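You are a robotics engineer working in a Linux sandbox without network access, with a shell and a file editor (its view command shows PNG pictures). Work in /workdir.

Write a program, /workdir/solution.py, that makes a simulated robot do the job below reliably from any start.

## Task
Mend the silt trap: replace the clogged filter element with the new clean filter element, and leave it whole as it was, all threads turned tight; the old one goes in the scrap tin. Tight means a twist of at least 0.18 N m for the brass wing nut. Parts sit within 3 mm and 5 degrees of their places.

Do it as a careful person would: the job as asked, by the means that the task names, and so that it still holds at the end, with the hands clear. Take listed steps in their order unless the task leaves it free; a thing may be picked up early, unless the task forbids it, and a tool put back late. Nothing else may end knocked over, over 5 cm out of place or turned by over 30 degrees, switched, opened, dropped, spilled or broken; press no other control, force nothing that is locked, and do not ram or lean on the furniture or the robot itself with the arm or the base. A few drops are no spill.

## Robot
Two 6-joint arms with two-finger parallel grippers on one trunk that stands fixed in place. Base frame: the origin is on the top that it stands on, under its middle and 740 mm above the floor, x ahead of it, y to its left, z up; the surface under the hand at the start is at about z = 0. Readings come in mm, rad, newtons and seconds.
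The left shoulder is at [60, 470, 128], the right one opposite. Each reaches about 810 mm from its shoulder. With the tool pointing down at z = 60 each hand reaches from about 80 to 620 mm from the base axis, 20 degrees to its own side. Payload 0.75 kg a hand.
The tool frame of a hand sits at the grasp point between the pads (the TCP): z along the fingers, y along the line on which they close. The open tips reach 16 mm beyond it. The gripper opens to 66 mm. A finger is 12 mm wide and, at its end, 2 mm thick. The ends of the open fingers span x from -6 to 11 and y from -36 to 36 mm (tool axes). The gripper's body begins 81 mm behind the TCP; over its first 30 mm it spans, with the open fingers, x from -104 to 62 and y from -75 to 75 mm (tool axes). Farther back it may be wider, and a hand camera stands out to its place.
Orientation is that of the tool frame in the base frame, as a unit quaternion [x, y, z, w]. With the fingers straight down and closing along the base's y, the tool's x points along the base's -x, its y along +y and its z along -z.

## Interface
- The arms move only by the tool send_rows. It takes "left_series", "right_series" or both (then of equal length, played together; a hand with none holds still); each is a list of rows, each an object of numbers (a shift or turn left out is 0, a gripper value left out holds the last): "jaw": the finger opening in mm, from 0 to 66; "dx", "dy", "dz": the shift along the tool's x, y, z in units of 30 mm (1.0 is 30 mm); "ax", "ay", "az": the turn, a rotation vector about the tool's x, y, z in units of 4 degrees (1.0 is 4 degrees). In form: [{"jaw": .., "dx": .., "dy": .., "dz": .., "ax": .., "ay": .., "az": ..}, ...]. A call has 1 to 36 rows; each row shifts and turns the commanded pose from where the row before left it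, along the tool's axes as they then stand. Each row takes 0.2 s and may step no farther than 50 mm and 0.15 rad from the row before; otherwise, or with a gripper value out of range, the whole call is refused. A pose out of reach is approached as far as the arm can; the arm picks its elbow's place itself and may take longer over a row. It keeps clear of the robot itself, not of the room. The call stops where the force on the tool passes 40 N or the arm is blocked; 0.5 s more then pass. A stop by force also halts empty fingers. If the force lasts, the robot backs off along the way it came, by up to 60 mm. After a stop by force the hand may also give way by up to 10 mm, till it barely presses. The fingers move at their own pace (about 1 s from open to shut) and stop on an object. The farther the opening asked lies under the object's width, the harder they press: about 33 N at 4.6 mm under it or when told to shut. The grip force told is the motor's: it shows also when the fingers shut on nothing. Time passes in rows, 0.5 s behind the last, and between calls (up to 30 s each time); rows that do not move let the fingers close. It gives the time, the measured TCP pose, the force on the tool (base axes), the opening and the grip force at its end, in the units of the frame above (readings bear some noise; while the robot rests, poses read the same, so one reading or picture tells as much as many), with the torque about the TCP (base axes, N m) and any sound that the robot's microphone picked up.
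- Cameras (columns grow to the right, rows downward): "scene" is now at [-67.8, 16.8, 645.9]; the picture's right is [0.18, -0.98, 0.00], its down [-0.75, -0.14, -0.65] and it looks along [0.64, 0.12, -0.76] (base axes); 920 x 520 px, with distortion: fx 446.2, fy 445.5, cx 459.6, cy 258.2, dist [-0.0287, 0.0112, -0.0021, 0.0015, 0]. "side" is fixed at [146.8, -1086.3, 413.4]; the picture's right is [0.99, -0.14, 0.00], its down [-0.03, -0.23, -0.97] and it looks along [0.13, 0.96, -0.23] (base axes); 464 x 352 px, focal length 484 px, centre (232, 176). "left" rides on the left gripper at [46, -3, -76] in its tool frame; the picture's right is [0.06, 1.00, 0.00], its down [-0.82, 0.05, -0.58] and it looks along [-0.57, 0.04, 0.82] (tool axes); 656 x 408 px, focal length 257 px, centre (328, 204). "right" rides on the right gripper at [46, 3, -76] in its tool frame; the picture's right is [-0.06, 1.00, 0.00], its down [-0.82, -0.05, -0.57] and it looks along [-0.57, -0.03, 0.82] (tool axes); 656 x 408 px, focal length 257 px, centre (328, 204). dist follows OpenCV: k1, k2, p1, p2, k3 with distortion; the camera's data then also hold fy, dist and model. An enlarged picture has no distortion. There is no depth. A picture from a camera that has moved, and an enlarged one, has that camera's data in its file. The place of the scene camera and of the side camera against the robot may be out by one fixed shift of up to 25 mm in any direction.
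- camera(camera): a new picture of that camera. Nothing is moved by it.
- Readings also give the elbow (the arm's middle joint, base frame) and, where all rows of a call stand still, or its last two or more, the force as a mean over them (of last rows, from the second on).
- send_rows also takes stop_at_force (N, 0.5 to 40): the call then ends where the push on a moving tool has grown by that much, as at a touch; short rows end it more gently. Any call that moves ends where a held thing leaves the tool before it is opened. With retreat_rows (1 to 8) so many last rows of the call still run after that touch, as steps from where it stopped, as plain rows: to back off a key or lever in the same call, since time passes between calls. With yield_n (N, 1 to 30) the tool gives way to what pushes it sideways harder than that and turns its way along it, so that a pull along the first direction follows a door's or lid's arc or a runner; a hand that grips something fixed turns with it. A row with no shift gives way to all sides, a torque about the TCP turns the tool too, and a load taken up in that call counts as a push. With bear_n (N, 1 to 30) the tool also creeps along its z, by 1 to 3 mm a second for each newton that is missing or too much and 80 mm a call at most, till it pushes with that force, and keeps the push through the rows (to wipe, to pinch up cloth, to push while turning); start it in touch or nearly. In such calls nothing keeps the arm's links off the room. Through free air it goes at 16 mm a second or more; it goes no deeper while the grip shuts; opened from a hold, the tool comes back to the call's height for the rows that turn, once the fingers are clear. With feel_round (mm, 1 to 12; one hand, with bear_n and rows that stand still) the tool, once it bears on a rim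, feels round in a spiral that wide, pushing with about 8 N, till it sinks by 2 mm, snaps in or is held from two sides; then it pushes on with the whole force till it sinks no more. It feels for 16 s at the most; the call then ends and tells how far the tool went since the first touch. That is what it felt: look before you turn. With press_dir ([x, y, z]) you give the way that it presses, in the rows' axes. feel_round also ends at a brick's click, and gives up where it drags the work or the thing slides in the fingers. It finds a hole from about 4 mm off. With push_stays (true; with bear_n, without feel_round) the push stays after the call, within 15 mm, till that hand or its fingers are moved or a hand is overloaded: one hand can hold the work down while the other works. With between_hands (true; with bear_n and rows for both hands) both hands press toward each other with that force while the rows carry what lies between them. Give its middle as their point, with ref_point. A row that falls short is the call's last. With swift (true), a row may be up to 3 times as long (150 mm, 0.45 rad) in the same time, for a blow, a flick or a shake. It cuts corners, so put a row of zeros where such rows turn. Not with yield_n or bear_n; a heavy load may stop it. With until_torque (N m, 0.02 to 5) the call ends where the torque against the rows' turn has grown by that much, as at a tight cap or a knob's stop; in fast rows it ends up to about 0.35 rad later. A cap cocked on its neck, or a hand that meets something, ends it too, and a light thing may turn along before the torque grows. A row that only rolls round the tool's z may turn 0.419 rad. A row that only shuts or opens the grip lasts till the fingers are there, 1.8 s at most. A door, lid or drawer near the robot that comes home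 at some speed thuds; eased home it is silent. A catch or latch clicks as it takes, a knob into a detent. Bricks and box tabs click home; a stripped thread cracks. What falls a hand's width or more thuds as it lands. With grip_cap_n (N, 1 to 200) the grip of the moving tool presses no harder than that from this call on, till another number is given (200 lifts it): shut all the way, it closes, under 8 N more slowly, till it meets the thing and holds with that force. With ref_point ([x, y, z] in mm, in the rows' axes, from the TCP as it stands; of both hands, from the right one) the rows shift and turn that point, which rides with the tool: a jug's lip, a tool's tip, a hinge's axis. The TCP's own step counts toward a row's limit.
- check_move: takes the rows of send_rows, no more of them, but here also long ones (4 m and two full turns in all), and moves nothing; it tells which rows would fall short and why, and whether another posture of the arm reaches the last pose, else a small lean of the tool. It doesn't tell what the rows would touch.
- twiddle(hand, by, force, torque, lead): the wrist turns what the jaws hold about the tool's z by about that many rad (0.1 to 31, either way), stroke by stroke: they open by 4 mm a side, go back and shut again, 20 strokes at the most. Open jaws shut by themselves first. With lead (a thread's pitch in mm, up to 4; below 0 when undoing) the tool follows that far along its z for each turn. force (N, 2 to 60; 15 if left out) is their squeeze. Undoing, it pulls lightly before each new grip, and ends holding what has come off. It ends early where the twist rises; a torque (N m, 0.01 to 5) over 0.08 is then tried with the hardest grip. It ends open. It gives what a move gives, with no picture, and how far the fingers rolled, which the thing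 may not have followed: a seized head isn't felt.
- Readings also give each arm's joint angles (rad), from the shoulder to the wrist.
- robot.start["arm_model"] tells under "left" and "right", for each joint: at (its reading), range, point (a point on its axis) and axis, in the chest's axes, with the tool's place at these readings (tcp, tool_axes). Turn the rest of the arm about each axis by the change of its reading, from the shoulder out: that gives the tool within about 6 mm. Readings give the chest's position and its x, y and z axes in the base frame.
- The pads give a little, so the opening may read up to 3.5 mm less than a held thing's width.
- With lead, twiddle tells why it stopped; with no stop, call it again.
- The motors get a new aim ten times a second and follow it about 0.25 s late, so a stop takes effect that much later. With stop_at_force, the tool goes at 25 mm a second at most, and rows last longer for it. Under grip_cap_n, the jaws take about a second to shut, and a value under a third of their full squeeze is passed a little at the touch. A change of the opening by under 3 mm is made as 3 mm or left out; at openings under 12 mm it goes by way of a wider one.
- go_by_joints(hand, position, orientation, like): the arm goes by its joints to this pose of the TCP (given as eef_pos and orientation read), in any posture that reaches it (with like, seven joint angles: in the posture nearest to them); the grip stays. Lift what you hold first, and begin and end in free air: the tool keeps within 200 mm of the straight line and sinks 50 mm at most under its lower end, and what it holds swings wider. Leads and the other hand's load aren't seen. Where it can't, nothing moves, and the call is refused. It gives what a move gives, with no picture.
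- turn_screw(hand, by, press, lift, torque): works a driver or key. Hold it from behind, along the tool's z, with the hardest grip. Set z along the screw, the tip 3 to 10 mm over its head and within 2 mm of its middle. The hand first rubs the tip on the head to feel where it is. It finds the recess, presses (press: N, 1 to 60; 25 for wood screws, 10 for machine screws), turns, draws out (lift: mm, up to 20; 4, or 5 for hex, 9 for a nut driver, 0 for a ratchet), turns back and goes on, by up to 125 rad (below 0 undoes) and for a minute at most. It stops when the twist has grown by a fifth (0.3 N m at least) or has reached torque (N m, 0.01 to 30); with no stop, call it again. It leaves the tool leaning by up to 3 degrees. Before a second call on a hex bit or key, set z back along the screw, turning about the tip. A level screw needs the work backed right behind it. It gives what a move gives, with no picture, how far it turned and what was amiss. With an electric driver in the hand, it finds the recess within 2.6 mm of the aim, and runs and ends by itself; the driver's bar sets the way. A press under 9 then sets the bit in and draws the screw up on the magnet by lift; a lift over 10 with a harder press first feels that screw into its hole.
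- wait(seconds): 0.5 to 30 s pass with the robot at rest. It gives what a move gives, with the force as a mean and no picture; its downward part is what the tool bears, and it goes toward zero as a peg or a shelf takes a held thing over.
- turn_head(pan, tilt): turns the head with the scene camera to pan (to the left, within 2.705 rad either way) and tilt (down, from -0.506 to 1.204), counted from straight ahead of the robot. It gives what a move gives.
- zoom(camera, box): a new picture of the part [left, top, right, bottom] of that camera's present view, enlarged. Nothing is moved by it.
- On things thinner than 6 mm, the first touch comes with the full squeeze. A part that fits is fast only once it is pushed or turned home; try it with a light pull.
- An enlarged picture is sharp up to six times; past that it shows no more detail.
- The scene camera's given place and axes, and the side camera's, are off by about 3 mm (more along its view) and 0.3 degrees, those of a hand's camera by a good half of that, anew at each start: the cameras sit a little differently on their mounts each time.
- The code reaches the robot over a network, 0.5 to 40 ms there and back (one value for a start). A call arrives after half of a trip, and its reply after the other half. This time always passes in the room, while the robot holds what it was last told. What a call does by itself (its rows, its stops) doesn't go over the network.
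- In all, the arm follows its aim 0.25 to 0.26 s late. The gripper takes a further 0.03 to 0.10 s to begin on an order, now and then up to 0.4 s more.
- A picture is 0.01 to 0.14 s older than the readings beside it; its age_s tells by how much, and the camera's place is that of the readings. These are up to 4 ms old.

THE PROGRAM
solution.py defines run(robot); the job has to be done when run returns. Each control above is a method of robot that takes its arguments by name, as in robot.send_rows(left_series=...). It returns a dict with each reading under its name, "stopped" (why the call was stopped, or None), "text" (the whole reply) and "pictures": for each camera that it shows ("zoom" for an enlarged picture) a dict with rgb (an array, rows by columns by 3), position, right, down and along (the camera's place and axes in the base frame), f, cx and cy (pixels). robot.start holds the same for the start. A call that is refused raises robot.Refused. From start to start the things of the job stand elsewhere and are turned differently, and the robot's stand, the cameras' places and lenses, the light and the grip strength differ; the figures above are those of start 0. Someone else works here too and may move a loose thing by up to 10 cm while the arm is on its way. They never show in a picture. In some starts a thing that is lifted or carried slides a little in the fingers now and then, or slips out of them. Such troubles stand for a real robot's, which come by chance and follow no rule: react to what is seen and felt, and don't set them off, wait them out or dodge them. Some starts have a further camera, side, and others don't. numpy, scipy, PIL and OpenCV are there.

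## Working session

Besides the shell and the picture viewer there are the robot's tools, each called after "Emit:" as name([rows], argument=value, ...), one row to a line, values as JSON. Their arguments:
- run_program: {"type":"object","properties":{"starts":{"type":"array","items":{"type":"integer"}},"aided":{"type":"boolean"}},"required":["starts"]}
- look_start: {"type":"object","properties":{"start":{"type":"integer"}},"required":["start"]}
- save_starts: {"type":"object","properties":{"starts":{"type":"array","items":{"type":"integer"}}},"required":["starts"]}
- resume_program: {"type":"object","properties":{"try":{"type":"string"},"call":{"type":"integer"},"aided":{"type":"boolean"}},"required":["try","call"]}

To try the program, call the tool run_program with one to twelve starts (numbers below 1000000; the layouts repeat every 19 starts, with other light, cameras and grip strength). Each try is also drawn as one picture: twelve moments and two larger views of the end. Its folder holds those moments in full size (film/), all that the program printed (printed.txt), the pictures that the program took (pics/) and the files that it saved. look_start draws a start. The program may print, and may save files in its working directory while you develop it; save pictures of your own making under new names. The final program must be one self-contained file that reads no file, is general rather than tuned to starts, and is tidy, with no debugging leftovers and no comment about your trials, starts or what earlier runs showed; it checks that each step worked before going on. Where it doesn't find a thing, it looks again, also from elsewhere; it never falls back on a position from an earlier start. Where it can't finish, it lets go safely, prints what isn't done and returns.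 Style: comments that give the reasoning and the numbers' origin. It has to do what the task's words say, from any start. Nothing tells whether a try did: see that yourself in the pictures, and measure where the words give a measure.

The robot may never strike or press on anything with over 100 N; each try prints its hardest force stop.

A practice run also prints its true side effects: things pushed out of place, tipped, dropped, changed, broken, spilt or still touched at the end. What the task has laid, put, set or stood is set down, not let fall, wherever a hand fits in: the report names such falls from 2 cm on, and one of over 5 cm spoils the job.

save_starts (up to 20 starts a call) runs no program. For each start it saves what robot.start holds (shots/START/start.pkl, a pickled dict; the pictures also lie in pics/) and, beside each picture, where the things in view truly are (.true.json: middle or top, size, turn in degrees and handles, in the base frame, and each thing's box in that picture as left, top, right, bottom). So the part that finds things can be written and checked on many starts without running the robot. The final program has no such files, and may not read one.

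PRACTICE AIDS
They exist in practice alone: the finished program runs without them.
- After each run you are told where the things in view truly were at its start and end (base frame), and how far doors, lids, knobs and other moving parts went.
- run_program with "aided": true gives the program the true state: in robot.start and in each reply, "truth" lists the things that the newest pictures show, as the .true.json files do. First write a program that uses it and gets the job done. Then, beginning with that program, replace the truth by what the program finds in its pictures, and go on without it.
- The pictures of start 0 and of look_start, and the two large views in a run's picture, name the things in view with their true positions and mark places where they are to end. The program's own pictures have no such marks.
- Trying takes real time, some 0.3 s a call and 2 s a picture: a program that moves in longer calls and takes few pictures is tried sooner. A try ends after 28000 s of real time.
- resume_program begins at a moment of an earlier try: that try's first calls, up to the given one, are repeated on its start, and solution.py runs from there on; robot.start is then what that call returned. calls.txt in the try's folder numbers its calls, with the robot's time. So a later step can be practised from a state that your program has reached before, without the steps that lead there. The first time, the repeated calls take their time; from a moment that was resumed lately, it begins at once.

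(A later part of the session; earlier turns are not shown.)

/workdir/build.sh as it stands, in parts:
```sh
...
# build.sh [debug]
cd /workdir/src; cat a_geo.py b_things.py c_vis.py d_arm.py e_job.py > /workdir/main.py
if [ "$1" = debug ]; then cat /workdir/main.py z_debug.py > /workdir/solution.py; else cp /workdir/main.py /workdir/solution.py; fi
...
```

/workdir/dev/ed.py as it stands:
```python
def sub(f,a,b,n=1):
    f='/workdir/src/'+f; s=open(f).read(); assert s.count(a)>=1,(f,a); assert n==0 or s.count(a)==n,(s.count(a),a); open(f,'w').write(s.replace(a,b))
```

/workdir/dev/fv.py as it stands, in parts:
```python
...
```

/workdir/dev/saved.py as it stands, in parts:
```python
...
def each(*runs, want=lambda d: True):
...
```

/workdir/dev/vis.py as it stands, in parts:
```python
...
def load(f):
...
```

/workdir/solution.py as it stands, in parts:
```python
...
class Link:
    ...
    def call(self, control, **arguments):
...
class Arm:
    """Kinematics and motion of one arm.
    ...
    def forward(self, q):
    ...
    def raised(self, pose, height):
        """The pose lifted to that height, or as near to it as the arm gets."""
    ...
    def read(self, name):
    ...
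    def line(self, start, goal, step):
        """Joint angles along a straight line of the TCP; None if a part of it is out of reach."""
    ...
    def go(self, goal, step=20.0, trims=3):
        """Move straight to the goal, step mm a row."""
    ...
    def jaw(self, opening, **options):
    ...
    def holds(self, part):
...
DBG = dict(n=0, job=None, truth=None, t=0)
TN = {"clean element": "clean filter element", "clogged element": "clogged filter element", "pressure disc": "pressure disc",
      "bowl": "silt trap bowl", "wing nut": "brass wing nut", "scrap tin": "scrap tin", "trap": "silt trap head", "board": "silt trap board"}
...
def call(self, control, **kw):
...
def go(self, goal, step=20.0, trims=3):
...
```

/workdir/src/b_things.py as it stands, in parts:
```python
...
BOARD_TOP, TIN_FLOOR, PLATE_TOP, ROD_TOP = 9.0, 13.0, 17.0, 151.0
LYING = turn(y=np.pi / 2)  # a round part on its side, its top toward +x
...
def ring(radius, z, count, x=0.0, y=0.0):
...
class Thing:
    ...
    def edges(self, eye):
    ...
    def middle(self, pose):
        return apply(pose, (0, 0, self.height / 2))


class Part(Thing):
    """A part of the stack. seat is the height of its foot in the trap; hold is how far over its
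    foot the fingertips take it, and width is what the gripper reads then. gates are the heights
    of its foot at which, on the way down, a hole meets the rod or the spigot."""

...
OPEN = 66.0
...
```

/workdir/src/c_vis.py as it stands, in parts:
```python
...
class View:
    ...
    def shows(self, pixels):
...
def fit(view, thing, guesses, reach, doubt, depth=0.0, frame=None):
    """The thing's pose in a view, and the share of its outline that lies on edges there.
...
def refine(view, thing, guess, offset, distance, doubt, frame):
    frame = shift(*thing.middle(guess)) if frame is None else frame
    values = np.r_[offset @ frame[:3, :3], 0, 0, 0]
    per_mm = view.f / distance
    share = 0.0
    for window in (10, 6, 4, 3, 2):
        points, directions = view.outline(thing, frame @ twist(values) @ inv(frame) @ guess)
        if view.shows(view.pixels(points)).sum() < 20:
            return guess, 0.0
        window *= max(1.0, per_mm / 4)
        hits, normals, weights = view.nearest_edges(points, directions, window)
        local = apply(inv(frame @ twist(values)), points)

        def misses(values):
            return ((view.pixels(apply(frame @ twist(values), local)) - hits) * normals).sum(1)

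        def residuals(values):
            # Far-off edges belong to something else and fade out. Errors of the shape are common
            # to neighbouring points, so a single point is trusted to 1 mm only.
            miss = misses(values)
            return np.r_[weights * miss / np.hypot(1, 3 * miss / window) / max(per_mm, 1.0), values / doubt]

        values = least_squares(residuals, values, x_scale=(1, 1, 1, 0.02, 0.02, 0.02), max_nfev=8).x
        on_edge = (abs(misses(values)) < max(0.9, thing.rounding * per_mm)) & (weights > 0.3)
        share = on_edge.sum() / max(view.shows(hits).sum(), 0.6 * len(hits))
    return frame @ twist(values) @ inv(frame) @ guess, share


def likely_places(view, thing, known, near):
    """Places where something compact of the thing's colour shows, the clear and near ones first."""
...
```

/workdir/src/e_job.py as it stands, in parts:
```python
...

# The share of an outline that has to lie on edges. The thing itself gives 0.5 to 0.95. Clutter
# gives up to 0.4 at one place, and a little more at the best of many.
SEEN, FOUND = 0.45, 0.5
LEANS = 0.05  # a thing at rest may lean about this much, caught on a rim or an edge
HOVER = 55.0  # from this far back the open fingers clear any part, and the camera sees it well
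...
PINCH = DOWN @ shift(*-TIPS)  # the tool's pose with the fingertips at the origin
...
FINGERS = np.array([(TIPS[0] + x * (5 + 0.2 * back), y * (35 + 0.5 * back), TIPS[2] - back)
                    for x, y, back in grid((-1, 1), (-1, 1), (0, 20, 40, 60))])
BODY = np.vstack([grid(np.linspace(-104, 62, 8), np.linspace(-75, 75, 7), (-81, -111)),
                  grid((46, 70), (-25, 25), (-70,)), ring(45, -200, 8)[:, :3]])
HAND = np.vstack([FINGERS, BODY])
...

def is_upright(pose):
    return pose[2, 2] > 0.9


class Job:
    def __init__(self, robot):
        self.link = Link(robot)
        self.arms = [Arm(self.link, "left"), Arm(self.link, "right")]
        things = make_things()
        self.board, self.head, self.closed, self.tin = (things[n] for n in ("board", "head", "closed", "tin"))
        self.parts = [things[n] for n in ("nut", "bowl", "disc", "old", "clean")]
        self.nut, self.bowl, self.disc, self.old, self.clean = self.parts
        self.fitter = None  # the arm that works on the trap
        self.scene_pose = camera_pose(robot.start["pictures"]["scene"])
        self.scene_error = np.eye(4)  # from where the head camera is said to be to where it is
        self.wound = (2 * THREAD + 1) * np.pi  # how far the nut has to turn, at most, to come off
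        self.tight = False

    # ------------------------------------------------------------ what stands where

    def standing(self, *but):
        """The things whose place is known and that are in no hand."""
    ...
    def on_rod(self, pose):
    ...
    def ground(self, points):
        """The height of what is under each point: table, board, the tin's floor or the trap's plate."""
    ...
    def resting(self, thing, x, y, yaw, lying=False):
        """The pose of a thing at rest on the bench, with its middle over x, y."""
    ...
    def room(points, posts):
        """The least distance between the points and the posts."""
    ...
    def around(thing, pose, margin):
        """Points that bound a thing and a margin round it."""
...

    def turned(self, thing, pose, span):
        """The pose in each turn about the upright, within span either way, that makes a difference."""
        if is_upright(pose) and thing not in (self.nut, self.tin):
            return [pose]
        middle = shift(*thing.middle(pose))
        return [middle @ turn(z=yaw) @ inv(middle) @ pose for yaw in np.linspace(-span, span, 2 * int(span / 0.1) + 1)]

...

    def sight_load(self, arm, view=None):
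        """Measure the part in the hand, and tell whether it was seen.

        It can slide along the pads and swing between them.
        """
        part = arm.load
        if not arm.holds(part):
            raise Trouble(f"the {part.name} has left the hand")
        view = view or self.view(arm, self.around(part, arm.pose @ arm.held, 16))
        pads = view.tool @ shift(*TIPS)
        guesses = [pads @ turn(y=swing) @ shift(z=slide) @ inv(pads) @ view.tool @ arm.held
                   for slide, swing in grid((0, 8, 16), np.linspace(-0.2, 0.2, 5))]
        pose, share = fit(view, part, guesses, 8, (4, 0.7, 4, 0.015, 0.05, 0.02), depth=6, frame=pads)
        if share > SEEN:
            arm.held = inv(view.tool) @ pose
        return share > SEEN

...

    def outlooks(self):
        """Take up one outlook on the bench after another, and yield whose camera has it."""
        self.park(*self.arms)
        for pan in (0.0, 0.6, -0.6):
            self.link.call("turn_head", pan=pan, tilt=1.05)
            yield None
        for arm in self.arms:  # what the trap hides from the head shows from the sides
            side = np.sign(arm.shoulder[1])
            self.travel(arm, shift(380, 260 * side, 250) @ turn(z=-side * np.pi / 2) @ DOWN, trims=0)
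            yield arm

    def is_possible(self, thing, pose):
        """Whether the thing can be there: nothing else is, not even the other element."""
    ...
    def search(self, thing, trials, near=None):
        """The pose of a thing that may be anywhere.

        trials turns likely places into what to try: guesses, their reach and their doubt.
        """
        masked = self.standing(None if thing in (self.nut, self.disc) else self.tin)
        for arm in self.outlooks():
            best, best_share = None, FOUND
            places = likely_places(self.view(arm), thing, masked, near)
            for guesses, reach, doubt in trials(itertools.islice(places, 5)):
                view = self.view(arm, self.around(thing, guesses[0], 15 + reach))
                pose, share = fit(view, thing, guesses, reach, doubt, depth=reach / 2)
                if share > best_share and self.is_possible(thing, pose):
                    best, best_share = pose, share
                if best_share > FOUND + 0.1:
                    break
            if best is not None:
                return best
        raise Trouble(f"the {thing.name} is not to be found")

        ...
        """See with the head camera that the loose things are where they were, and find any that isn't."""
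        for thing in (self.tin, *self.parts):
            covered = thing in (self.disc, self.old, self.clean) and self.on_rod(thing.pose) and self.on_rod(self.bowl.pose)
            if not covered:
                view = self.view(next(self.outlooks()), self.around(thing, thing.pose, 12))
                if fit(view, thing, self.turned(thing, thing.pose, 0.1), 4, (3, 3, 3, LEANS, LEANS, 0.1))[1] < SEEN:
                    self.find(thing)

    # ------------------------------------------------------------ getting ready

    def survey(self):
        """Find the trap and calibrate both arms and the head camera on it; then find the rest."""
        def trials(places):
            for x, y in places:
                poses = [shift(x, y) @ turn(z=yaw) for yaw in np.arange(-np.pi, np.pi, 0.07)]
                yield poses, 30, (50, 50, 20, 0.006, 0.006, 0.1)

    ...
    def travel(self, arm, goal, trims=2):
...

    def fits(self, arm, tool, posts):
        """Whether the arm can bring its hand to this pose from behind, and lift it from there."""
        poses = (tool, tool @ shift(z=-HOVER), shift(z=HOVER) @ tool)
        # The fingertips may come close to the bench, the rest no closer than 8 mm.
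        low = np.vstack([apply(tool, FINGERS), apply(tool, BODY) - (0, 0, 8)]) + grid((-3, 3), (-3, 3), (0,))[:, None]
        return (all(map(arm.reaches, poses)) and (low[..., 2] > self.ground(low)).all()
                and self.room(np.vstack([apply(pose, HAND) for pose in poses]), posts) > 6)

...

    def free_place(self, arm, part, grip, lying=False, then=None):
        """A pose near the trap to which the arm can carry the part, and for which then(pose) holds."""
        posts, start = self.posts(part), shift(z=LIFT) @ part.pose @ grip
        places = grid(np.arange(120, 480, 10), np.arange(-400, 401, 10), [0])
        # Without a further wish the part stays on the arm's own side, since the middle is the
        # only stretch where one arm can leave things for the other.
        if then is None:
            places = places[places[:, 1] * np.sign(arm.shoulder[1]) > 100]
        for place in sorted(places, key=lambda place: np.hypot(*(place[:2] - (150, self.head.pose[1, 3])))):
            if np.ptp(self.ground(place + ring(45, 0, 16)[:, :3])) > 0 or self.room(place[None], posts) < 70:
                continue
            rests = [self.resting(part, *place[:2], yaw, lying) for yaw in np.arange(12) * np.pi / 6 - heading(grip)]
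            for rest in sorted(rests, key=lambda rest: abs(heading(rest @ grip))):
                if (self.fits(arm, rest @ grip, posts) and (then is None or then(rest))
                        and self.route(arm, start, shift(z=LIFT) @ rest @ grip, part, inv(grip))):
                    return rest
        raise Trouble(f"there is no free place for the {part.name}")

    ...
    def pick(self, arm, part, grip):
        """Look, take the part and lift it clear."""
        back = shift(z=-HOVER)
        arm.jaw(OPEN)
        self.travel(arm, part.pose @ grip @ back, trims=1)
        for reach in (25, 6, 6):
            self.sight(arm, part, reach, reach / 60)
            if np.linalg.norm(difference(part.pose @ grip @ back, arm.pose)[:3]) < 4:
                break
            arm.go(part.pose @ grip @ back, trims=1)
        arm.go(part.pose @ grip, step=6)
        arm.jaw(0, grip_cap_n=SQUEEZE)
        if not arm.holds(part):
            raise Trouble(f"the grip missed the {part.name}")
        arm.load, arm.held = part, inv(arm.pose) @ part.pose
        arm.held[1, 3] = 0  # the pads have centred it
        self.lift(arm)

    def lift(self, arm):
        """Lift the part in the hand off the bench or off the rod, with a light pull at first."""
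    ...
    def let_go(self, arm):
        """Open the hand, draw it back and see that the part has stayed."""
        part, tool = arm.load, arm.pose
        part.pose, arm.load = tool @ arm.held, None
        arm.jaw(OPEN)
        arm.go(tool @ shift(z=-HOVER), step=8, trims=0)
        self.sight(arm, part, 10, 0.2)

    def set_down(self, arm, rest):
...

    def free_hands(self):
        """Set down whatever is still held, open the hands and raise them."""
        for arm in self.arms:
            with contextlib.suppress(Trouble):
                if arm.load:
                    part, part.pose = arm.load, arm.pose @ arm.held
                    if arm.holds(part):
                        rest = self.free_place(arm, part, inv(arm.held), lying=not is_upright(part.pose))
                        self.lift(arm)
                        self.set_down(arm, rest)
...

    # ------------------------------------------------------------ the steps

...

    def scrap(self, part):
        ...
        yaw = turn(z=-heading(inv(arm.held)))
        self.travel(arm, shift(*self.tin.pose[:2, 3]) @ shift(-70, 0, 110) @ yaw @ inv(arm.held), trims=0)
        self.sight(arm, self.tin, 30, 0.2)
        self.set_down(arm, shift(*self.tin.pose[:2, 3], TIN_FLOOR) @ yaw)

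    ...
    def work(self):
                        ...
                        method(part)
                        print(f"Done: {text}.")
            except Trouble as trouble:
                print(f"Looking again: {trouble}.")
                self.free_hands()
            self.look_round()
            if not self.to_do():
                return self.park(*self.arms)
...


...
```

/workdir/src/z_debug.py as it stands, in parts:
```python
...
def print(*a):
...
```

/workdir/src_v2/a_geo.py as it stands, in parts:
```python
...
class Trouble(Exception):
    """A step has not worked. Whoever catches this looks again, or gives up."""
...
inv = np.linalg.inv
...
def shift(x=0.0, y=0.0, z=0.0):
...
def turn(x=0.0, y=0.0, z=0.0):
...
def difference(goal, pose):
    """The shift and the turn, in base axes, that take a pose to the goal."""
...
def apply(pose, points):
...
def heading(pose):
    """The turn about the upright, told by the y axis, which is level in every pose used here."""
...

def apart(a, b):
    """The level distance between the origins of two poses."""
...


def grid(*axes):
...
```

```bash
cd /workdir/dev; cat > vis3.py <<'EOF'
from saved import *
import collections
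res = collections.defaultdict(list)
for d in each('022_*', '023_*', want=lambda d: d['share'] > 0.45):
    pts = d['pts']; size = np.array(cv2.imdecode(d['pic']['png'], 0).shape[::-1])
    shown = ((pts > 2) & (pts < size - 2)).all(1).sum()
    on = d['share'] * max(shown, 0.6 * len(pts))
    res[d['thing'], d['nlines'], d['cam'] == 'scene', d['frame'] is None].append((round(float(on / max(shown, 0.4 * d['nlines'])), 2), round(float(d['share']), 2), round(float(shown / d['nlines']), 2), d['file']))
for k in sorted(res): print(k, len(res[k]), sorted(res[k])[:3])
EOF
python3 vis3.py; cd ..; python3 dev/fv.py 022_start3 2 0.9 59 022_start8:51
```

```text
('board', 180, True, True) 16 [(0.96, 0.96, 1.0, '022_start19:014'), (0.96, 0.96, 1.0, '023_start6:014'), (0.97, 0.97, 1.0, '022_start15:014')]
('bowl', 174, False, False) 56 [(0.68, 0.68, 0.98, '022_start15:076'), (0.73, 0.73, 0.98, '022_start15:072'), (0.74, 0.74, 0.98, '022_start15:074')]
('bowl', 174, False, True) 44 [(0.45, 0.5, 0.36, '022_start18:074'), (0.49, 0.52, 0.37, '022_start18:072'), (0.67, 0.67, 0.82, '022_start15:078')]
('bowl', 174, True, True) 20 [(0.47, 0.47, 0.68, '022_start18:065'), (0.47, 0.47, 0.84, '022_start18:050'), (0.54, 0.54, 0.98, '023_start4:040')]
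('clean element', 240, False, False) 43 [(0.51, 0.53, 0.39, '022_start3:023'), (0.53, 0.53, 0.4, '022_start22:023'), (0.54, 0.54, 0.43, '022_start15:018')]
('clean element', 240, False, True) 36 [(0.65, 0.65, 0.75, '022_start15:017'), (0.67, 0.67, 0.74, '022_start15:058'), (0.68, 0.68, 0.53, '022_start15:064')]
('clean element', 240, True, True) 21 [(0.49, 0.49, 0.8, '022_start17:019'), (0.5, 0.5, 0.8, '022_start17:016'), (0.6, 0.6, 0.8, '023_start7:016')]
('clogged element', 240, False, False) 36 [(0.64, 0.64, 0.68, '022_start15:051'), (0.65, 0.65, 0.68, '022_start15:050'), (0.65, 0.65, 0.68, '022_start15:056')]
('clogged element', 240, False, True) 38 [(0.61, 0.61, 0.78, '023_start1:078'), (0.62, 0.62, 0.53, '023_start6:068'), (0.68, 0.68, 0.53, '023_start1:050')]
('clogged element', 240, True, True) 16 [(0.63, 0.63, 0.8, '022_start8:098'), (0.66, 0.66, 0.79, '022_start2:059'), (0.66, 0.66, 0.79, '023_start6:075')]
('fingers', 82, False, False) 96 [(0.84, 0.84, 1.0, '022_start21:012'), (0.89, 0.89, 1.0, '023_start6:008'), (0.94, 0.94, 1.0, '022_start21:008')]
('pressure disc', 144, False, False) 41 [(0.61, 0.61, 0.78, '022_start15:067'), (0.61, 0.61, 0.79, '022_start22:071'), (0.61, 0.61, 0.8, '023_start4:042')]
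('pressure disc', 144, False, True) 41 [(0.6, 0.6, 0.75, '022_start19:041'), (0.61, 0.61, 0.75, '022_start8:045'), (0.62, 0.62, 0.72, '023_start6:064')]
('pressure disc', 144, True, True) 7 [(0.76, 0.76, 0.85, '023_start4:044'), (0.8, 0.8, 0.85, '023_start7:051'), (0.81, 0.81, 0.86, '023_start6:067')]
('scrap tin', 288, False, True) 9 [(0.29, 0.5, 0.23, '022_start17:055'), (0.29, 0.56, 0.21, '022_start15:055'), (0.3, 0.59, 0.2, '022_start8:051')]
('scrap tin', 288, True, True) 29 [(0.58, 0.58, 0.83, '022_start8:095'), (0.6, 0.6, 0.83, '022_start17:102'), (0.63, 0.63, 0.83, '022_start3:103')]
('trap', 208, False, False) 58 [(0.81, 0.88, 0.34, '022_start8:059'), (0.93, 0.93, 0.66, '022_start15:075'), (0.93, 0.93, 0.66, '022_start21:068')]
('trap', 280, False, True) 96 [(0.71, 0.71, 0.98, '023_start6:013'), (0.78, 0.78, 0.97, '023_start6:005'), (0.85, 0.85, 0.94, '022_start8:013')]
('trap', 280, True, True) 16 [(0.68, 0.68, 0.99, '023_start0:001'), (0.71, 0.71, 0.99, '022_start15:001'), (0.71, 0.71, 0.99, '022_start22:001')]
('wing nut', 204, False, False) 43 [(0.69, 0.69, 0.68, '022_start2:039'), (0.71, 0.71, 0.65, '022_start8:039'), (0.73, 0.73, 0.67, '022_start20:041')]
('wing nut', 204, False, True) 411 [(0.48, 0.68, 0.28, '023_start6:058'), (0.55, 0.55, 0.45, '023_start6:057'), (0.76, 0.76, 0.75, '023_start6:032')]
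('wing nut', 204, True, True) 19 [(0.28, 0.52, 0.21, '023_start1:041'), (0.51, 0.51, 0.53, '023_start1:037'), (0.74, 0.74, 0.69, '022_start3:104')]
```

View /workdir/pics/a.png

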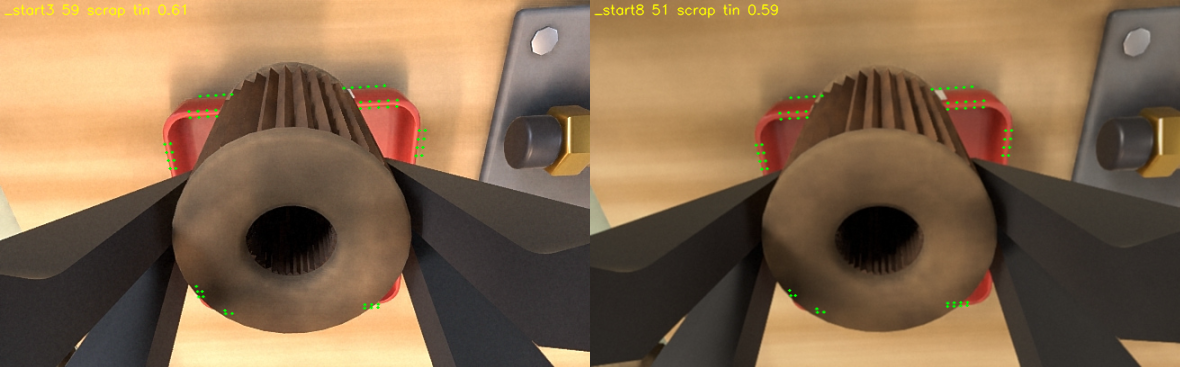

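```bash
cd /workdir; cat > /tmp/e5.py <<'EOF'
from dev.ed import sub
def between(f, start, end, new):
    p = '/workdir/src/' + f; s = open(p).read(); a = s.index(start); b = s.index(end, a); open(p, 'w').write(s[:a] + new + s[b:])
sub('c_vis.py', "        share = on_edge.sum() / max(view.shows(hits).sum(), 0.6 * len(hits))\n",
"""        # About 60 % of a thing's edges face the camera. A scrap of them would fit anywhere.
        share = on_edge.sum() / max(view.shows(hits).sum(), 0.4 * len(thing.lines))
""")
between('e_job.py', "    def turned(self", "    def sight_load(self", '''    def shows_turn(self, thing, pose):
        return thing in (self.nut, self.tin) or not is_upright(pose)

    def variants(self, thing, pose, span):
        """A level pose as the thing may truly rest: turned within span either way, or leaning."""
        yaws = np.linspace(-span, span, 2 * int(span / 0.1) + 1) if self.shows_turn(thing, pose) else [0]
        leans = [(0, 0, 0)]
        if thing is self.nut and not is_upright(pose):
            leans += [(0, 0, -0.27), (0, 0, 0.27)]  # it rolls on its hub until a wing touches
        if thing is self.bowl and self.on_rod(pose):
            leans += list(ring(0.07, 0, 6)[:, :3])  # its foot can catch on the cup's rim
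        middle, half = shift(*thing.middle(pose)), shift(z=thing.height / 2)
        return [middle @ turn(z=yaw) @ inv(middle) @ pose @ half @ turn(*lean) @ inv(half)
                for yaw in yaws for lean in leans]

    def sight(self, arm, thing, reach, span):
        """Measure a thing that should be within reach and span of its last pose."""
        view = self.view(arm, self.around(thing, thing.pose, reach + 4))
        doubt = (30, 30, 4, LEANS, LEANS, 0.2 if self.shows_turn(thing, thing.pose) else 0.001)
        pose, share = fit(view, thing, self.variants(thing, thing.pose, span), reach, doubt, depth=max(8, reach / 2))
        if share < SEEN:
            raise Trouble(f"the {thing.name} is not where it was")
        thing.rest(pose)

''')
sub('b_things.py', """        return apply(pose, (0, 0, self.height / 2))
""", """        return apply(pose, (0, 0, self.height / 2))

    def rest(self, pose):
        \"\"\"Note that the thing is at rest there. It counts as level, whatever small lean it has.\"\"\"
        level = turn(z=heading(pose)) if is_upright(pose) else turn(z=np.arctan2(pose[1, 2], pose[0, 2])) @ LYING
        self.pose = shift(*self.middle(pose)) @ level @ shift(z=-self.height / 2)
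""")
sub('e_job.py', """def is_upright(pose):
    return pose[2, 2] > 0.9


""", "")
sub('a_geo.py', """def apart(a, b):""", """def is_upright(pose):
    return pose[2, 2] > 0.7


def apart(a, b):""")
sub('e_job.py', """    def outlooks(self):""", """    def gaze(self, pan=0.0):
        self.link.call("turn_head", pan=pan, tilt=1.05)  # tilted so, the head sees all of the bench

    def outlooks(self):""")
sub('e_job.py', """            self.link.call("turn_head", pan=pan, tilt=1.05)
            yield None""", """            self.gaze(pan)
            yield None""")
between('e_job.py', "        masked = self.standing(None if", "    # ------------------------------------------------------------ getting ready", '''        masked = self.standing(None if thing is self.disc else self.tin)  # the disc is red like the tin
        best, best_share = None, FOUND
        for arm in self.outlooks():
            places = likely_places(self.view(arm), thing, masked, near)
            for guesses, reach, doubt in trials(itertools.islice(places, 5)):
                view = self.view(arm, self.around(thing, guesses[0], 15 + reach))
                pose, share = fit(view, thing, guesses, reach, doubt, depth=reach / 2)
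                if share > best_share and self.is_possible(thing, pose):
                    best, best_share = pose, share
                if best_share > SURE:
                    return best
        if best is None:
            raise Trouble(f"the {thing.name} is not to be found")
        return best

    def find(self, thing):
        """Find a loose thing: back on the rod, near its last place or anywhere, upright or lying."""
        def trials(places):
            if last is not None and thing is not self.tin:
                poses = [self.head.pose @ shift(z=z) for z in np.arange(thing.seat, ROD_TOP, 3)]
                poses = [variant for pose in poses for variant in self.variants(thing, pose, np.pi / 2)]
                yield poses, 4, (3, 3, 10, LEANS, LEANS, 0.2)
                places = itertools.chain([thing.middle(last)[:2]], places)
            for x, y in places:
                poses = self.variants(thing, self.resting(thing, x, y, 0), np.pi / (4 if thing is self.tin else 2))
                if thing is not self.tin:
                    # An element looks the same from both ends. Its top is taken to point as it did
                    # before, or the way it has toppled.
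                    way = (-1, 0) if last is None else 100 * last[:2, 2] + (x, y) - last[:2, 3]
                    lying = self.resting(thing, x, y, np.arctan2(way[1], way[0]), lying=True)
                    poses += self.variants(thing, lying, np.pi / 2 if thing in (self.old, self.clean) else np.pi)
                yield poses, 30, (50, 50, 1, LEANS, LEANS, 0.2)

        last, thing.pose = thing.pose, None
        try:
            thing.rest(self.search(thing, trials, near=None if last is None else thing.middle(last)))
        except Trouble:
            thing.pose = last
            raise

    def look_round(self):
        """See with the head camera that the loose things are where they were, and find any that isn't."""
        for thing in (self.tin, *self.parts):
            covered = thing in (self.disc, self.old, self.clean) and self.on_rod(thing.pose) and self.on_rod(self.bowl.pose)
            if not covered:
                view = self.view(next(self.outlooks()), self.around(thing, thing.pose, 12))
                if fit(view, thing, self.variants(thing, thing.pose, 0.1), 4, (3, 3, 3, LEANS, LEANS, 0.1))[1] < SEEN:
                    self.find(thing)

''')
sub('e_job.py', """SEEN, FOUND = 0.45, 0.5
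""", """SEEN, FOUND, SURE = 0.45, 0.5, 0.6
""")
sub('e_job.py', """# The share of an outline that has to lie on edges. The thing itself gives 0.5 to 0.95. Clutter
# gives up to 0.4 at one place, and a little more at the best of many.
""", """# The share of an outline that has to lie on edges: where a thing is expected, anywhere else, and
# to end a search early. The thing itself gives 0.5 to 0.95; clutter seldom gives over 0.4.
""")
between('e_job.py', "    def fits(self", "    def free_place(self", '''    def fits(self, arm, tool, posts, need=6.0):
        """Whether the arm can bring its hand to this pose from behind, and lift it from there."""
        poses = (tool, tool @ shift(z=-HOVER), shift(z=HOVER) @ tool)
        # The fingertips may come close to the bench, the rest no closer than 8 mm.
        low = np.vstack([apply(tool, FINGERS), apply(tool, BODY) - (0, 0, 8)]) + grid((-3, 3), (-3, 3), (0,))[:, None]
        return (all(map(arm.reaches, poses)) and (low[..., 2] > self.ground(low)).all()
                and self.room(np.vstack([apply(pose, HAND) for pose in poses]), posts) > need)

    def grip(self, arm, part, pose, lean=0.0):
        """The tool's pose in the part's frame for a grip that the arm can take; None if there is none."""
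        dip = 5 * np.sin(lean)  # of a leaning fingertip's corner
        if is_upright(pose):
            ways = (0, np.pi) if part is self.nut else np.arange(12) * np.pi / 6 - heading(pose)
            grips = [shift(z=part.hold + dip) @ turn(z=way) @ turn(y=-lean) @ PINCH for way in ways]
        else:
            # The fingertips go a little nearer the top than the middle, and 10 mm past the axis if
            # the bench lets them.
            depth = min(10, (part.half_width - dip - 1) / np.cos(lean))
            grips = [shift(z=0.57 * part.height) @ inv(LYING) @ turn(z=way) @ turn(y=-lean) @ shift(z=-depth) @ PINCH
                     for way in ((np.pi,) if lean else (0, np.pi))]
        # The hand faces ahead if it can. When a step fails again and again, it tries other sides.
        wish = (0, 0, 0.6, -0.6)[self.setbacks % 4]
        grips.sort(key=lambda grip: abs(heading(pose @ grip) - wish))
        stack = [thing for thing in self.standing() if self.on_rod(thing.pose)] if self.on_rod(pose) else []
        posts = self.posts(part, *stack)
        return next((grip for need in (15, 6) for grip in grips if self.fits(arm, pose @ grip, posts, need)), None)

''')
sub('e_job.py', """        self.tight = False

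""", """        self.tight = False
        self.setbacks = 0  # since a step last worked

""")
sub('e_job.py', """                        print(f"Done: {text}.")
            except Trouble as trouble:
                print(f"Looking again: {trouble}.")
""", """                        print(f"Done: {text}.")
                        self.setbacks = 0
            except Trouble as trouble:
                print(f"Looking again: {trouble}.")
                self.setbacks += 1
""")
sub('e_job.py', """        for reach in (25, 6, 6):
            self.sight(arm, part, reach, reach / 60)
            if np.linalg.norm(difference(part.pose @ grip @ back, arm.pose)[:3]) < 4:
                break
            arm.go(part.pose @ grip @ back, trims=1)
""", """        planned = part.pose
        for reach in (25, 6, 6):
            self.sight(arm, part, reach, reach / 60)
            if apart(part.pose, planned) > 12:
                raise Trouble(f"the {part.name} has been moved")
            if np.linalg.norm(difference(part.pose @ grip @ back, arm.pose)[:3]) < 4:
                break
            arm.go(part.pose @ grip @ back, trims=1)
""")
sub('e_job.py', """        part.pose, arm.load = tool @ arm.held, None
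        arm.jaw(OPEN)
""", """        part.rest(tool @ arm.held)
        arm.load = None
        arm.jaw(OPEN)
""")
between('e_job.py', "    def free_hands(self):", "    # ------------------------------------------------------------ the steps", '''    def put_aside(self, arm):
        """Take the part in the hand to a free place."""
        part, part.pose = arm.load, arm.pose @ arm.held
        rest = self.free_place(arm, part, inv(arm.held), lying=not is_upright(part.pose))
        if self.on_rod(part.pose) and part.pose[2, 3] < ROD_TOP:
            self.lift(arm)
        self.set_down(arm, rest)

    @staticmethod
    def lower(arm):
        """Lower the hand until it no longer follows, since its load rests on something."""
        for _ in range(25):
            goal = shift(z=-10) @ arm.pose
            arm.go(goal, step=3, trims=1)
            if arm.pose[2, 3] > goal[2, 3] + 5:
                return

    def free_hands(self):
        """Set down whatever is still held, open the hands and raise them."""
        for arm in self.arms:
            for way_down in (self.put_aside, self.lower):
                if arm.load and arm.holds(arm.load):
                    with contextlib.suppress(Trouble):
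                        way_down(arm)
            if arm.load:
                arm.load.rest(arm.pose @ arm.held)
                arm.load = None
            with contextlib.suppress(Trouble):
                arm.jaw(OPEN)
                arm.go(arm.raised(arm.pose, min(arm.pose[2, 3] + 40, 250)), step=8, trims=0)

''')
sub('e_job.py', """        self.travel(arm, shift(*self.tin.pose[:2, 3]) @ shift(-70, 0, 110) @ yaw @ inv(arm.held), trims=0)
        self.sight(arm, self.tin, 30, 0.2)
""", """        self.travel(arm, shift(*self.tin.pose[:2, 3], 110) @ yaw @ inv(arm.held), trims=0)
        self.gaze()  # the part hides the tin from the hand's own camera
        self.sight(None, self.tin, 30, 0.2)
""")
EOF
python3 - < /tmp/e5.py && ./build.sh debug && python3 dev/cover.py && cat > dev/x_fault.py <<'EOF'


# ======== fault injection (development only): let parts fall early in a carry
FAULT = dict(left=None, rng=None, arm=None, count=0)
_pick2 = Job.pick
def pick2(self, arm, part, grip):
    if FAULT["rng"] is None:
        s = self.link.robot.start
        FAULT["rng"] = np.random.default_rng(int(abs(s["left_eef_pos"][0]) * 1000 + abs(s["right_eef_pos"][1]) * 10 + s["pictures"]["scene"]["rgb"].sum() % 1000))
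        FAULT["left"] = NFAULTS
    FAULT["arm"] = None
    if FAULT["left"] > 0 and FAULT["rng"].random() < PFAULT.get(part.name, 0.2):
        FAULT["arm"], FAULT["way"] = arm, FAULT["rng"].uniform(*WAY)
    _pick2(self, arm, part, grip)
Job.pick = pick2
_go2 = Arm.go
def go2(self, goal, step=20.0, trims=3):
    if FAULT["arm"] is self and self.load:
        start = self.pose; d = np.linalg.norm((goal - start)[:3, 3])
        if d > FAULT["way"]:
            path = self.line(start, goal, 5)
            if path: _go2(self, self.forward(path[min(len(path) - 1, int(len(path) * FAULT["way"] / d))]), step, 0)
            FAULT["arm"] = None; FAULT["left"] -= 1
            print("FAULT drop", self.load.name, (self.pose @ self.held)[:3, 3].round())
            self.jaw(OPEN); self.link.call("wait", seconds=1)
            raise Trouble("injected slip")
        FAULT["way"] -= d
    _go2(self, goal, step, trims)
Arm.go = go2
_find2 = Job.find
def find2(self, thing):
    first = thing.pose is None
    try: _find2(self, thing)
    finally:
        tr = [t for t in DBG["truth"] or [] if t["name"] == TN.get(thing.name) and "centre" in t]
        if not first: print("FAULT found", thing.name, thing.middle(thing.pose).round(), thing.pose[:3, 2].round(1), [(t["centre"], t["tilt"]) for t in tr])
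Job.find = find2
NFAULTS, WAY = 2, (25, 200)
PFAULT = {"wing nut": 0.6, "pressure disc": 0.3, "bowl": 0.3}
EOF
cat dev/x_fault.py >> solution.py; python3 -c "import solution"
```

```text
30 left [('left', [140.0, 110.0, 10.0], 1, 30, True, True), ('left', [120.0, 200.0, 41.0], 1, 0, True, True), ('left', [240.0, 180.0, 15.0], 1, 0, True, True)]
-20 right [('left', [140.0, -20.0, 29.0], 1, 60, True, True), ('right', [120.0, -110.0, 10.0], 1, 30, True, True), ('right', [140.0, -200.0, 41.0], 1, 0, True, True), ('right', [140.0, -300.0, 6.0], 1, 0, True, True)]
-70 right [('left', [140.0, -70.0, 29.0], 1, 60, True, True), ('right', [120.0, -160.0, 10.0], 1, 30, True, True), ('right', [140.0, -250.0, 41.0], 1, 0, True, True), ('right', [390.0, -110.0, 15.0], 1, -30, True, True)]
```

Emit:
run_program(starts=[23,24,25,26,27,28,29,30], aided=true)

```text
start 23: the program ran to its end; ended at 1050 s after 626 calls; force stops 0; side effects: none; picture: runs/024_start23/film.png
truly, at the start (base frame, mm): clean filter element middle [214.0, 206.0, 38.0], turned 66.0 degrees; silt trap bowl middle [285.0, -70.0, 90.0], turned -90.0 degrees; brass wing nut middle [285.0, -70.0, 141.0], turned -90.0 degrees; scrap tin top [320.0, -260.0, 13.0], turned -90.0 degrees; silt trap head middle [285.0, -70.0, 80.0], turned -90.0 degrees; scrap tin middle [320.0, -260.0, 24.0], turned -90.0 degrees; silt trap board middle [340.0, -50.0, 5.0], turned -90.0 degrees; silt trap leaflet middle [686.0, -51.0, 133.0], turned -88.0 degrees
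truly, at the end (base frame, mm): clean filter element middle [286.0, -69.0, 78.0], turned 71.0 degrees; silt trap bowl middle [285.0, -70.0, 90.0], turned -94.0 degrees; brass wing nut middle [285.0, -70.0, 141.0], turned 60.0 degrees; clogged filter element middle [321.0, -258.0, 42.0], turned -135.0 degrees; scrap tin top [320.0, -260.0, 13.0], turned -90.0 degrees; scrap tin middle [320.0, -260.0, 24.0], turned -90.0 degrees; jar of marmalade middle [610.0, -550.0, 170.0], turned 170.0 degrees; silt trap head middle [285.0, -70.0, 80.0], turned -90.0 degrees; jar of rosella jam middle [710.0, -550.0, 170.0], turned 170.0 degrees
[t=472] FAULT drop clogged element [284. -68. 174.]
[t=474] Looking again: injected slip.
[t=494] FAULT found clogged element [283. -68.  78.] [0. 0. 1.] [([285.0, -70.0, 78.0], 0)]
[t=524] FAULT drop clogged element [284. -68. 178.]
[t=526] Looking again: injected slip.
[t=546] FAULT found clogged element [283. -68.  76.] [0. 0. 1.] [([285.0, -70.0, 78.0], 0)]
[t=1050] The trap is mended.
[t=1050] END t=1050 calls 626 fits 115

start 24: the program ran to its end; ended at 1072 s after 644 calls; force stops 0; side effects: none; picture: runs/024_start24/film.png
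truly, at the start (base frame, mm): clean filter element middle [148.0, 264.0, 21.0], turned 92.0 degrees; silt trap bowl middle [285.0, -70.0, 90.0], turned -90.0 degrees; brass wing nut middle [285.0, -70.0, 141.0], turned -90.0 degrees; scrap tin top [320.0, -260.0, 13.0], turned -90.0 degrees; scrap tin middle [320.0, -260.0, 24.0], turned -90.0 degrees; silt trap head middle [285.0, -70.0, 80.0], turned -90.0 degrees; silt trap board middle [340.0, -50.0, 5.0], turned -90.0 degrees; jar of marmalade middle [610.0, -550.0, 170.0], turned 170.0 degrees
truly, at the end (base frame, mm): clean filter element middle [286.0, -70.0, 78.0], turned 105.0 degrees; silt trap bowl middle [286.0, -69.0, 90.0], turned -91.0 degrees; brass wing nut middle [285.0, -70.0, 141.0], turned 63.0 degrees; clogged filter element middle [320.0, -257.0, 42.0], turned -90.0 degrees; scrap tin top [320.0, -260.0, 13.0], turned -90.0 degrees; scrap tin middle [320.0, -260.0, 24.0], turned -90.0 degrees; jar of marmalade middle [610.0, -550.0, 170.0], turned 170.0 degrees; silt trap head middle [285.0, -70.0, 80.0], turned -90.0 degrees; jar of rosella jam middle [710.0, -550.0, 170.0], turned 170.0 degrees
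[t=392] FAULT drop bowl [289. -74. 158.]
[t=395] Looking again: injected slip.
[t=412] FAULT found bowl [289. -69.  96.] [0. 0. 1.] [([285.0, -69.0, 95.0], 4)]
[t=485] FAULT drop pressure disc [289. -71. 162.]
[t=488] Looking again: injected slip.
[t=506] FAULT found pressure disc [289. -71. 113.] [0. 0. 1.] [([285.0, -71.0, 114.0], 0)]
[t=1072] The trap is mended.
[t=1072] END t=1072 calls 644 fits 117

start 25: the program ran to its end; ended at 1105 s after 650 calls; force stops 0; side effects: none; picture: runs/024_start25/film.png
truly, at the start (base frame, mm): clean filter element middle [193.0, 202.0, 38.0], turned -170.0 degrees; silt trap bowl middle [285.0, -70.0, 90.0], turned -90.0 degrees; brass wing nut middle [285.0, -70.0, 141.0], turned -90.0 degrees; scrap tin top [320.0, -260.0, 13.0], turned -90.0 degrees; scrap tin middle [320.0, -260.0, 24.0], turned -90.0 degrees; silt trap head middle [285.0, -70.0, 80.0], turned -90.0 degrees; silt trap board middle [340.0, -50.0, 5.0], turned -90.0 degrees; silt trap leaflet middle [677.0, -11.0, 133.0], turned -98.0 degrees
truly, at the end (base frame, mm): clean filter element middle [285.0, -70.0, 78.0], turned 71.0 degrees; silt trap bowl middle [285.0, -71.0, 90.0], turned -90.0 degrees; brass wing nut middle [285.0, -71.0, 141.0], turned -118.0 degrees; clogged filter element middle [327.0, -260.0, 42.0], turned -90.0 degrees; scrap tin top [320.0, -260.0, 13.0], turned -90.0 degrees; scrap tin middle [320.0, -260.0, 24.0], turned -90.0 degrees; jar of marmalade middle [610.0, -550.0, 170.0], turned 170.0 degrees; silt trap head middle [285.0, -71.0, 80.0], turned -90.0 degrees; jar of rosella jam middle [710.0, -550.0, 170.0], turned 170.0 degrees
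[t=350] FAULT drop wing nut [285. -73. 179.]
[t=352] Looking again: injected slip.
[t=367] FAULT found wing nut [285. -71. 146.] [0. 0. 1.] [([285.0, -70.0, 147.0], 0)]
[t=397] FAULT drop wing nut [286. -72. 171.]
[t=399] Looking again: injected slip.
[t=414] FAULT found wing nut [285. -71. 146.] [0. 0. 1.] [([285.0, -70.0, 147.0], 0)]
[t=1105] The trap is mended.
[t=1105] END t=1105 calls 650 fits 113

start 26: the program ran to its end; ended at 1104 s after 654 calls; force stops 0; side effects: none; picture: runs/024_start26/film.png
truly, at the start (base frame, mm): clean filter element middle [361.0, 347.0, 38.0], turned 97.0 degrees; silt trap bowl middle [285.0, 30.0, 90.0], turned -90.0 degrees; brass wing nut middle [285.0, 30.0, 141.0], turned -90.0 degrees; scrap tin top [320.0, -160.0, 13.0], turned -90.0 degrees; silt trap head middle [285.0, 30.0, 80.0], turned -90.0 degrees; scrap tin middle [320.0, -160.0, 24.0], turned -90.0 degrees; silt trap board middle [340.0, 50.0, 5.0], turned -90.0 degrees; silt trap leaflet middle [682.0, 37.0, 133.0], turned -86.0 degrees
truly, at the end (base frame, mm): clean filter element middle [286.0, 29.0, 78.0], turned 97.0 degrees; silt trap bowl middle [285.0, 29.0, 90.0], turned -122.0 degrees; brass wing nut middle [285.0, 30.0, 141.0], turned 4.0 degrees; clogged filter element middle [322.0, -159.0, 42.0], turned 30.0 degrees; scrap tin top [320.0, -160.0, 13.0], turned -90.0 degrees; jar of marmalade middle [610.0, -450.0, 170.0], turned 170.0 degrees; scrap tin middle [320.0, -160.0, 24.0], turned -90.0 degrees; uncapped honey frame middle [600.0, -695.0, 220.0], turned 0.0 degrees; jar of rosella jam middle [710.0, -450.0, 170.0], turned 170.0 degrees
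[t=345] FAULT drop bowl [298.  35.  80.]
[t=347] Looking again: injected slip.
[t=365] FAULT found bowl [296.  31.  93.] [0. 0. 1.] [([285.0, 30.0, 90.0], 0)]
[t=388] FAULT drop bowl [297.  34.  78.]
[t=390] Looking again: injected slip.
[t=408] FAULT found bowl [295.  32.  92.] [0. 0. 1.] [([285.0, 31.0, 90.0], 0)]
[t=1104] The trap is mended.
[t=1104] END t=1104 calls 654 fits 117

start 27: the program ran to its end; ended at 1260 s after 391 calls; force stops 0; side effects: none; picture: runs/024_start27/film.png
truly, at the start (base frame, mm): clean filter element middle [214.0, 237.0, 38.0], turned 82.0 degrees; silt trap bowl middle [285.0, -20.0, 90.0], turned -90.0 degrees; brass wing nut middle [285.0, -20.0, 141.0], turned -90.0 degrees; scrap tin top [320.0, -210.0, 13.0], turned -90.0 degrees; silt trap head middle [285.0, -20.0, 80.0], turned -90.0 degrees; scrap tin middle [320.0, -210.0, 24.0], turned -90.0 degrees; silt trap board middle [340.0, 0.0, 5.0], turned -90.0 degrees; silt trap leaflet middle [681.0, 12.0, 133.0], turned -95.0 degrees
truly, at the end (base frame, mm): clean filter element middle [143.0, -21.0, 29.0], turned 142.0 degrees; pressure disc middle [143.0, -210.0, 7.0], turned -91.0 degrees; silt trap bowl middle [114.0, -109.0, 41.0], turned -90.0 degrees; brass wing nut middle [91.0, -122.0, 89.0], turned 90.0 degrees; clogged filter element middle [285.0, -20.0, 78.0], turned -90.0 degrees; scrap tin top [320.0, -210.0, 13.0], turned -90.0 degrees; scrap tin middle [320.0, -210.0, 24.0], turned -90.0 degrees; silt trap head middle [285.0, -20.0, 80.0], turned -90.0 degrees; jar of marmalade middle [610.0, -500.0, 170.0], turned 170.0 degrees; silt trap board middle [340.0, 0.0, 5.0], turned -90.0 degrees; jar of rosella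 jam middle [710.0, -500.0, 170.0], turned 170.0 degrees; silt trap leaflet middle [681.0, 12.0, 133.0], turned -95.0 degrees
[t=355] FAULT drop wing nut [270. -32. 193.]
[t=358] Looking again: injected slip.
[t=635] FAULT found wing nut [333. -54.  17.] [-0.1 -1.   0. ] [([263.0, -32.0, 138.0], 0)]
[t=736] FAULT found bowl [290. -20.  92.] [0. 0. 1.] [([285.0, -20.0, 90.0], 0)]
[t=853] FAULT drop clogged element [292. -20. 119.]
[t=856] Looking again: injected slip.
[t=1136] FAULT found wing nut [333. -54.  17.] [-0.1 -1.   0. ] [([91.0, -122.0, 89.0], 0)]
[t=1260] Giving up: the wing nut is not to be found. Not done: put the clogged element in the tin; fit the clean element; fit the pressure disc; fit the bowl; fit the wing nut; tighten the wing nut.
[t=1260] END t=1260 calls 391 fits 123

start 28: the program ran to its end; ended at 1104 s after 681 calls; force stops 0; side effects: none; picture: runs/024_start28/film.png
truly, at the start (base frame, mm): clean filter element middle [257.0, 251.0, 38.0], turned -166.0 degrees; silt trap bowl middle [285.0, -70.0, 90.0], turned -90.0 degrees; brass wing nut middle [285.0, -70.0, 141.0], turned -90.0 degrees; scrap tin top [320.0, -260.0, 13.0], turned -90.0 degrees; silt trap head middle [285.0, -70.0, 80.0], turned -90.0 degrees; scrap tin middle [320.0, -260.0, 24.0], turned -90.0 degrees; silt trap board middle [340.0, -50.0, 5.0], turned -90.0 degrees; silt trap leaflet middle [675.0, -12.0, 133.0], turned -93.0 degrees
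truly, at the end (base frame, mm): clean filter element middle [286.0, -69.0, 78.0], turned -45.0 degrees; silt trap bowl middle [285.0, -69.0, 90.0], turned -90.0 degrees; brass wing nut middle [285.0, -70.0, 141.0], turned -1.0 degrees; clogged filter element middle [326.0, -261.0, 42.0], turned -89.0 degrees; scrap tin top [320.0, -260.0, 13.0], turned -90.0 degrees; scrap tin middle [320.0, -260.0, 24.0], turned -90.0 degrees; jar of marmalade middle [610.0, -550.0, 170.0], turned 170.0 degrees; jar of rosella jam middle [710.0, -550.0, 170.0], turned 170.0 degrees; silt trap head middle [285.0, -70.0, 80.0], turned -90.0 degrees
[t=110] FAULT drop clean element [251. 243.  66.]
[t=113] Looking again: injected slip.
[t=129] FAULT found clean element [248. 241.  38.] [0. 0. 1.] [([250.0, 238.0, 38.0], 0)]
[t=426] FAULT drop bowl [285. -68. 119.]
[t=428] Looking again: injected slip.
[t=445] FAULT found bowl [285. -66.  91.] [0. 0. 1.] [([286.0, -69.0, 90.0], 0)]
[t=560] Looking again: the right arm stopped: stopped in row 8 (right hand): the held thing left the tool; the commanded pose is now the measured one.
[t=579] FAULT found clogged element [285. -66.  78.] [0. 0. 1.] [([285.0, -69.0, 78.0], 0)]
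[t=1104] The trap is mended.
[t=1104] END t=1104 calls 681 fits 123

start 29: the program ran to its end; ended at 821 s after 585 calls; force stops 0; side effects: none; picture: runs/024_start29/film.png
truly, at the start (base frame, mm): clean filter element middle [210.0, 213.0, 38.0], turned 77.0 degrees; silt trap bowl middle [285.0, 30.0, 90.0], turned -90.0 degrees; brass wing nut middle [285.0, 30.0, 141.0], turned -90.0 degrees; scrap tin top [320.0, -160.0, 13.0], turned -90.0 degrees; silt trap head middle [285.0, 30.0, 80.0], turned -90.0 degrees; scrap tin middle [320.0, -160.0, 24.0], turned -90.0 degrees; silt trap board middle [340.0, 50.0, 5.0], turned -90.0 degrees; silt trap leaflet middle [679.0, 59.0, 133.0], turned -83.0 degrees
truly, at the end (base frame, mm): clean filter element middle [285.0, 29.0, 78.0], turned 77.0 degrees; pressure disc middle [285.0, 29.0, 114.0], turned -123.0 degrees; silt trap bowl middle [38.0, 71.0, 29.0], turned -120.0 degrees; brass wing nut middle [142.0, 106.0, 10.0], turned 121.0 degrees; clogged filter element middle [323.0, -159.0, 42.0], turned -89.0 degrees; scrap tin top [320.0, -160.0, 13.0], turned -90.0 degrees; jar of marmalade middle [610.0, -450.0, 170.0], turned 170.0 degrees; scrap tin middle [320.0, -160.0, 24.0], turned -90.0 degrees; uncapped honey frame middle [600.0, -695.0, 220.0], turned 0.0 degrees; jar of rosella jam middle [710.0, -450.0, 170.0], turned 170.0 degrees
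[t=348] FAULT drop bowl [265.  55. 195.]
[t=350] Looking again: injected slip.
[t=368] FAULT found bowl [38. 72. 29.] [ 0.9 -0.5  0. ] [([38.0, 71.0, 29.0], 90)]
[t=404] FAULT drop pressure disc [283.  32. 177.]
[t=406] Looking again: injected slip.
[t=424] FAULT found pressure disc [284.  31. 114.] [0. 0. 1.] [([285.0, 29.0, 114.0], 0)]
[t=698] Looking again: the bowl can't be gripped where it is.
[t=718] Looking again: the bowl can't be gripped where it is.
[t=728] Looking again: the bowl can't be gripped where it is.
[t=740] Looking again: the bowl can't be gripped where it is.
[t=750] Looking again: the bowl can't be gripped where it is.
[t=762] Looking again: the bowl can't be gripped where it is.
[t=773] Looking again: the bowl can't be gripped where it is.
[t=784] Looking again: the bowl can't be gripped where it is.
[t=795] Looking again: the bowl can't be gripped where it is.
[t=806] Looking again: the bowl can't be gripped where it is.
[t=821] Giving up: too much has gone wrong. Not done: fit the bowl; fit the wing nut; tighten the wing nut.
[t=821] END t=821 calls 585 fits 141

start 30: the program ran to its end; ended at 948 s after 626 calls; force stops 0; side effects: none; picture: runs/024_start30/film.png
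truly, at the start (base frame, mm): clean filter element middle [146.0, 159.0, 22.0], turned -85.0 degrees; silt trap bowl middle [285.0, 30.0, 90.0], turned -90.0 degrees; brass wing nut middle [285.0, 30.0, 141.0], turned -90.0 degrees; scrap tin top [320.0, -160.0, 13.0], turned -90.0 degrees; scrap tin middle [320.0, -160.0, 24.0], turned -90.0 degrees; silt trap head middle [285.0, 30.0, 80.0], turned -90.0 degrees; silt trap board middle [340.0, 50.0, 5.0], turned -90.0 degrees; silt trap leaflet middle [695.0, 75.0, 133.0], turned -88.0 degrees; jar of marmalade middle [610.0, -450.0, 170.0], turned 170.0 degrees
truly, at the end (base frame, mm): clean filter element middle [285.0, 30.0, 78.0], turned -135.0 degrees; silt trap bowl middle [285.0, 30.0, 90.0], turned -90.0 degrees; brass wing nut middle [207.0, 55.0, 17.0], turned -62.0 degrees; clogged filter element middle [324.0, -159.0, 42.0], turned -120.0 degrees; scrap tin top [320.0, -160.0, 13.0], turned -90.0 degrees; jar of marmalade middle [610.0, -450.0, 170.0], turned 170.0 degrees; scrap tin middle [320.0, -160.0, 24.0], turned -90.0 degrees; uncapped honey frame middle [600.0, -695.0, 220.0], turned 0.0 degrees; jar of rosella jam middle [710.0, -450.0, 170.0], turned 170.0 degrees; silt trap board middle [340.0, 50.0, 5.0], turned -90.0 degrees
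[t=361] FAULT drop wing nut [261.  52. 191.]
[t=364] Looking again: injected slip.
[t=380] FAULT found wing nut [210.  55.  17.] [-0.9 -0.5  0. ] [([207.0, 55.0, 17.0], 90)]
[t=475] FAULT drop pressure disc [288.  31. 176.]
[t=478] Looking again: injected slip.
[t=496] FAULT found pressure disc [288.  31. 113.] [0. 0. 1.] [([284.0, 30.0, 114.0], 0)]
[t=848] Looking again: the wing nut can't be gripped where it is.
[t=865] Looking again: the wing nut can't be gripped where it is.
[t=874] Looking again: the wing nut can't be gripped where it is.
[t=883] Looking again: the wing nut can't be gripped where it is.
[t=892] Looking again: the wing nut can't be gripped where it is.
[t=900] Looking again: the wing nut can't be gripped where it is.
[t=909] Looking again: the wing nut can't be gripped where it is.
[t=918] Looking again: the wing nut can't be gripped where it is.
[t=926] Looking again: the wing nut can't be gripped where it is.
[t=935] Looking again: the wing nut can't be gripped where it is.
[t=948] Giving up: too much has gone wrong. Not done: fit the wing nut; tighten the wing nut.
[t=948] END t=948 calls 626 fits 136
```

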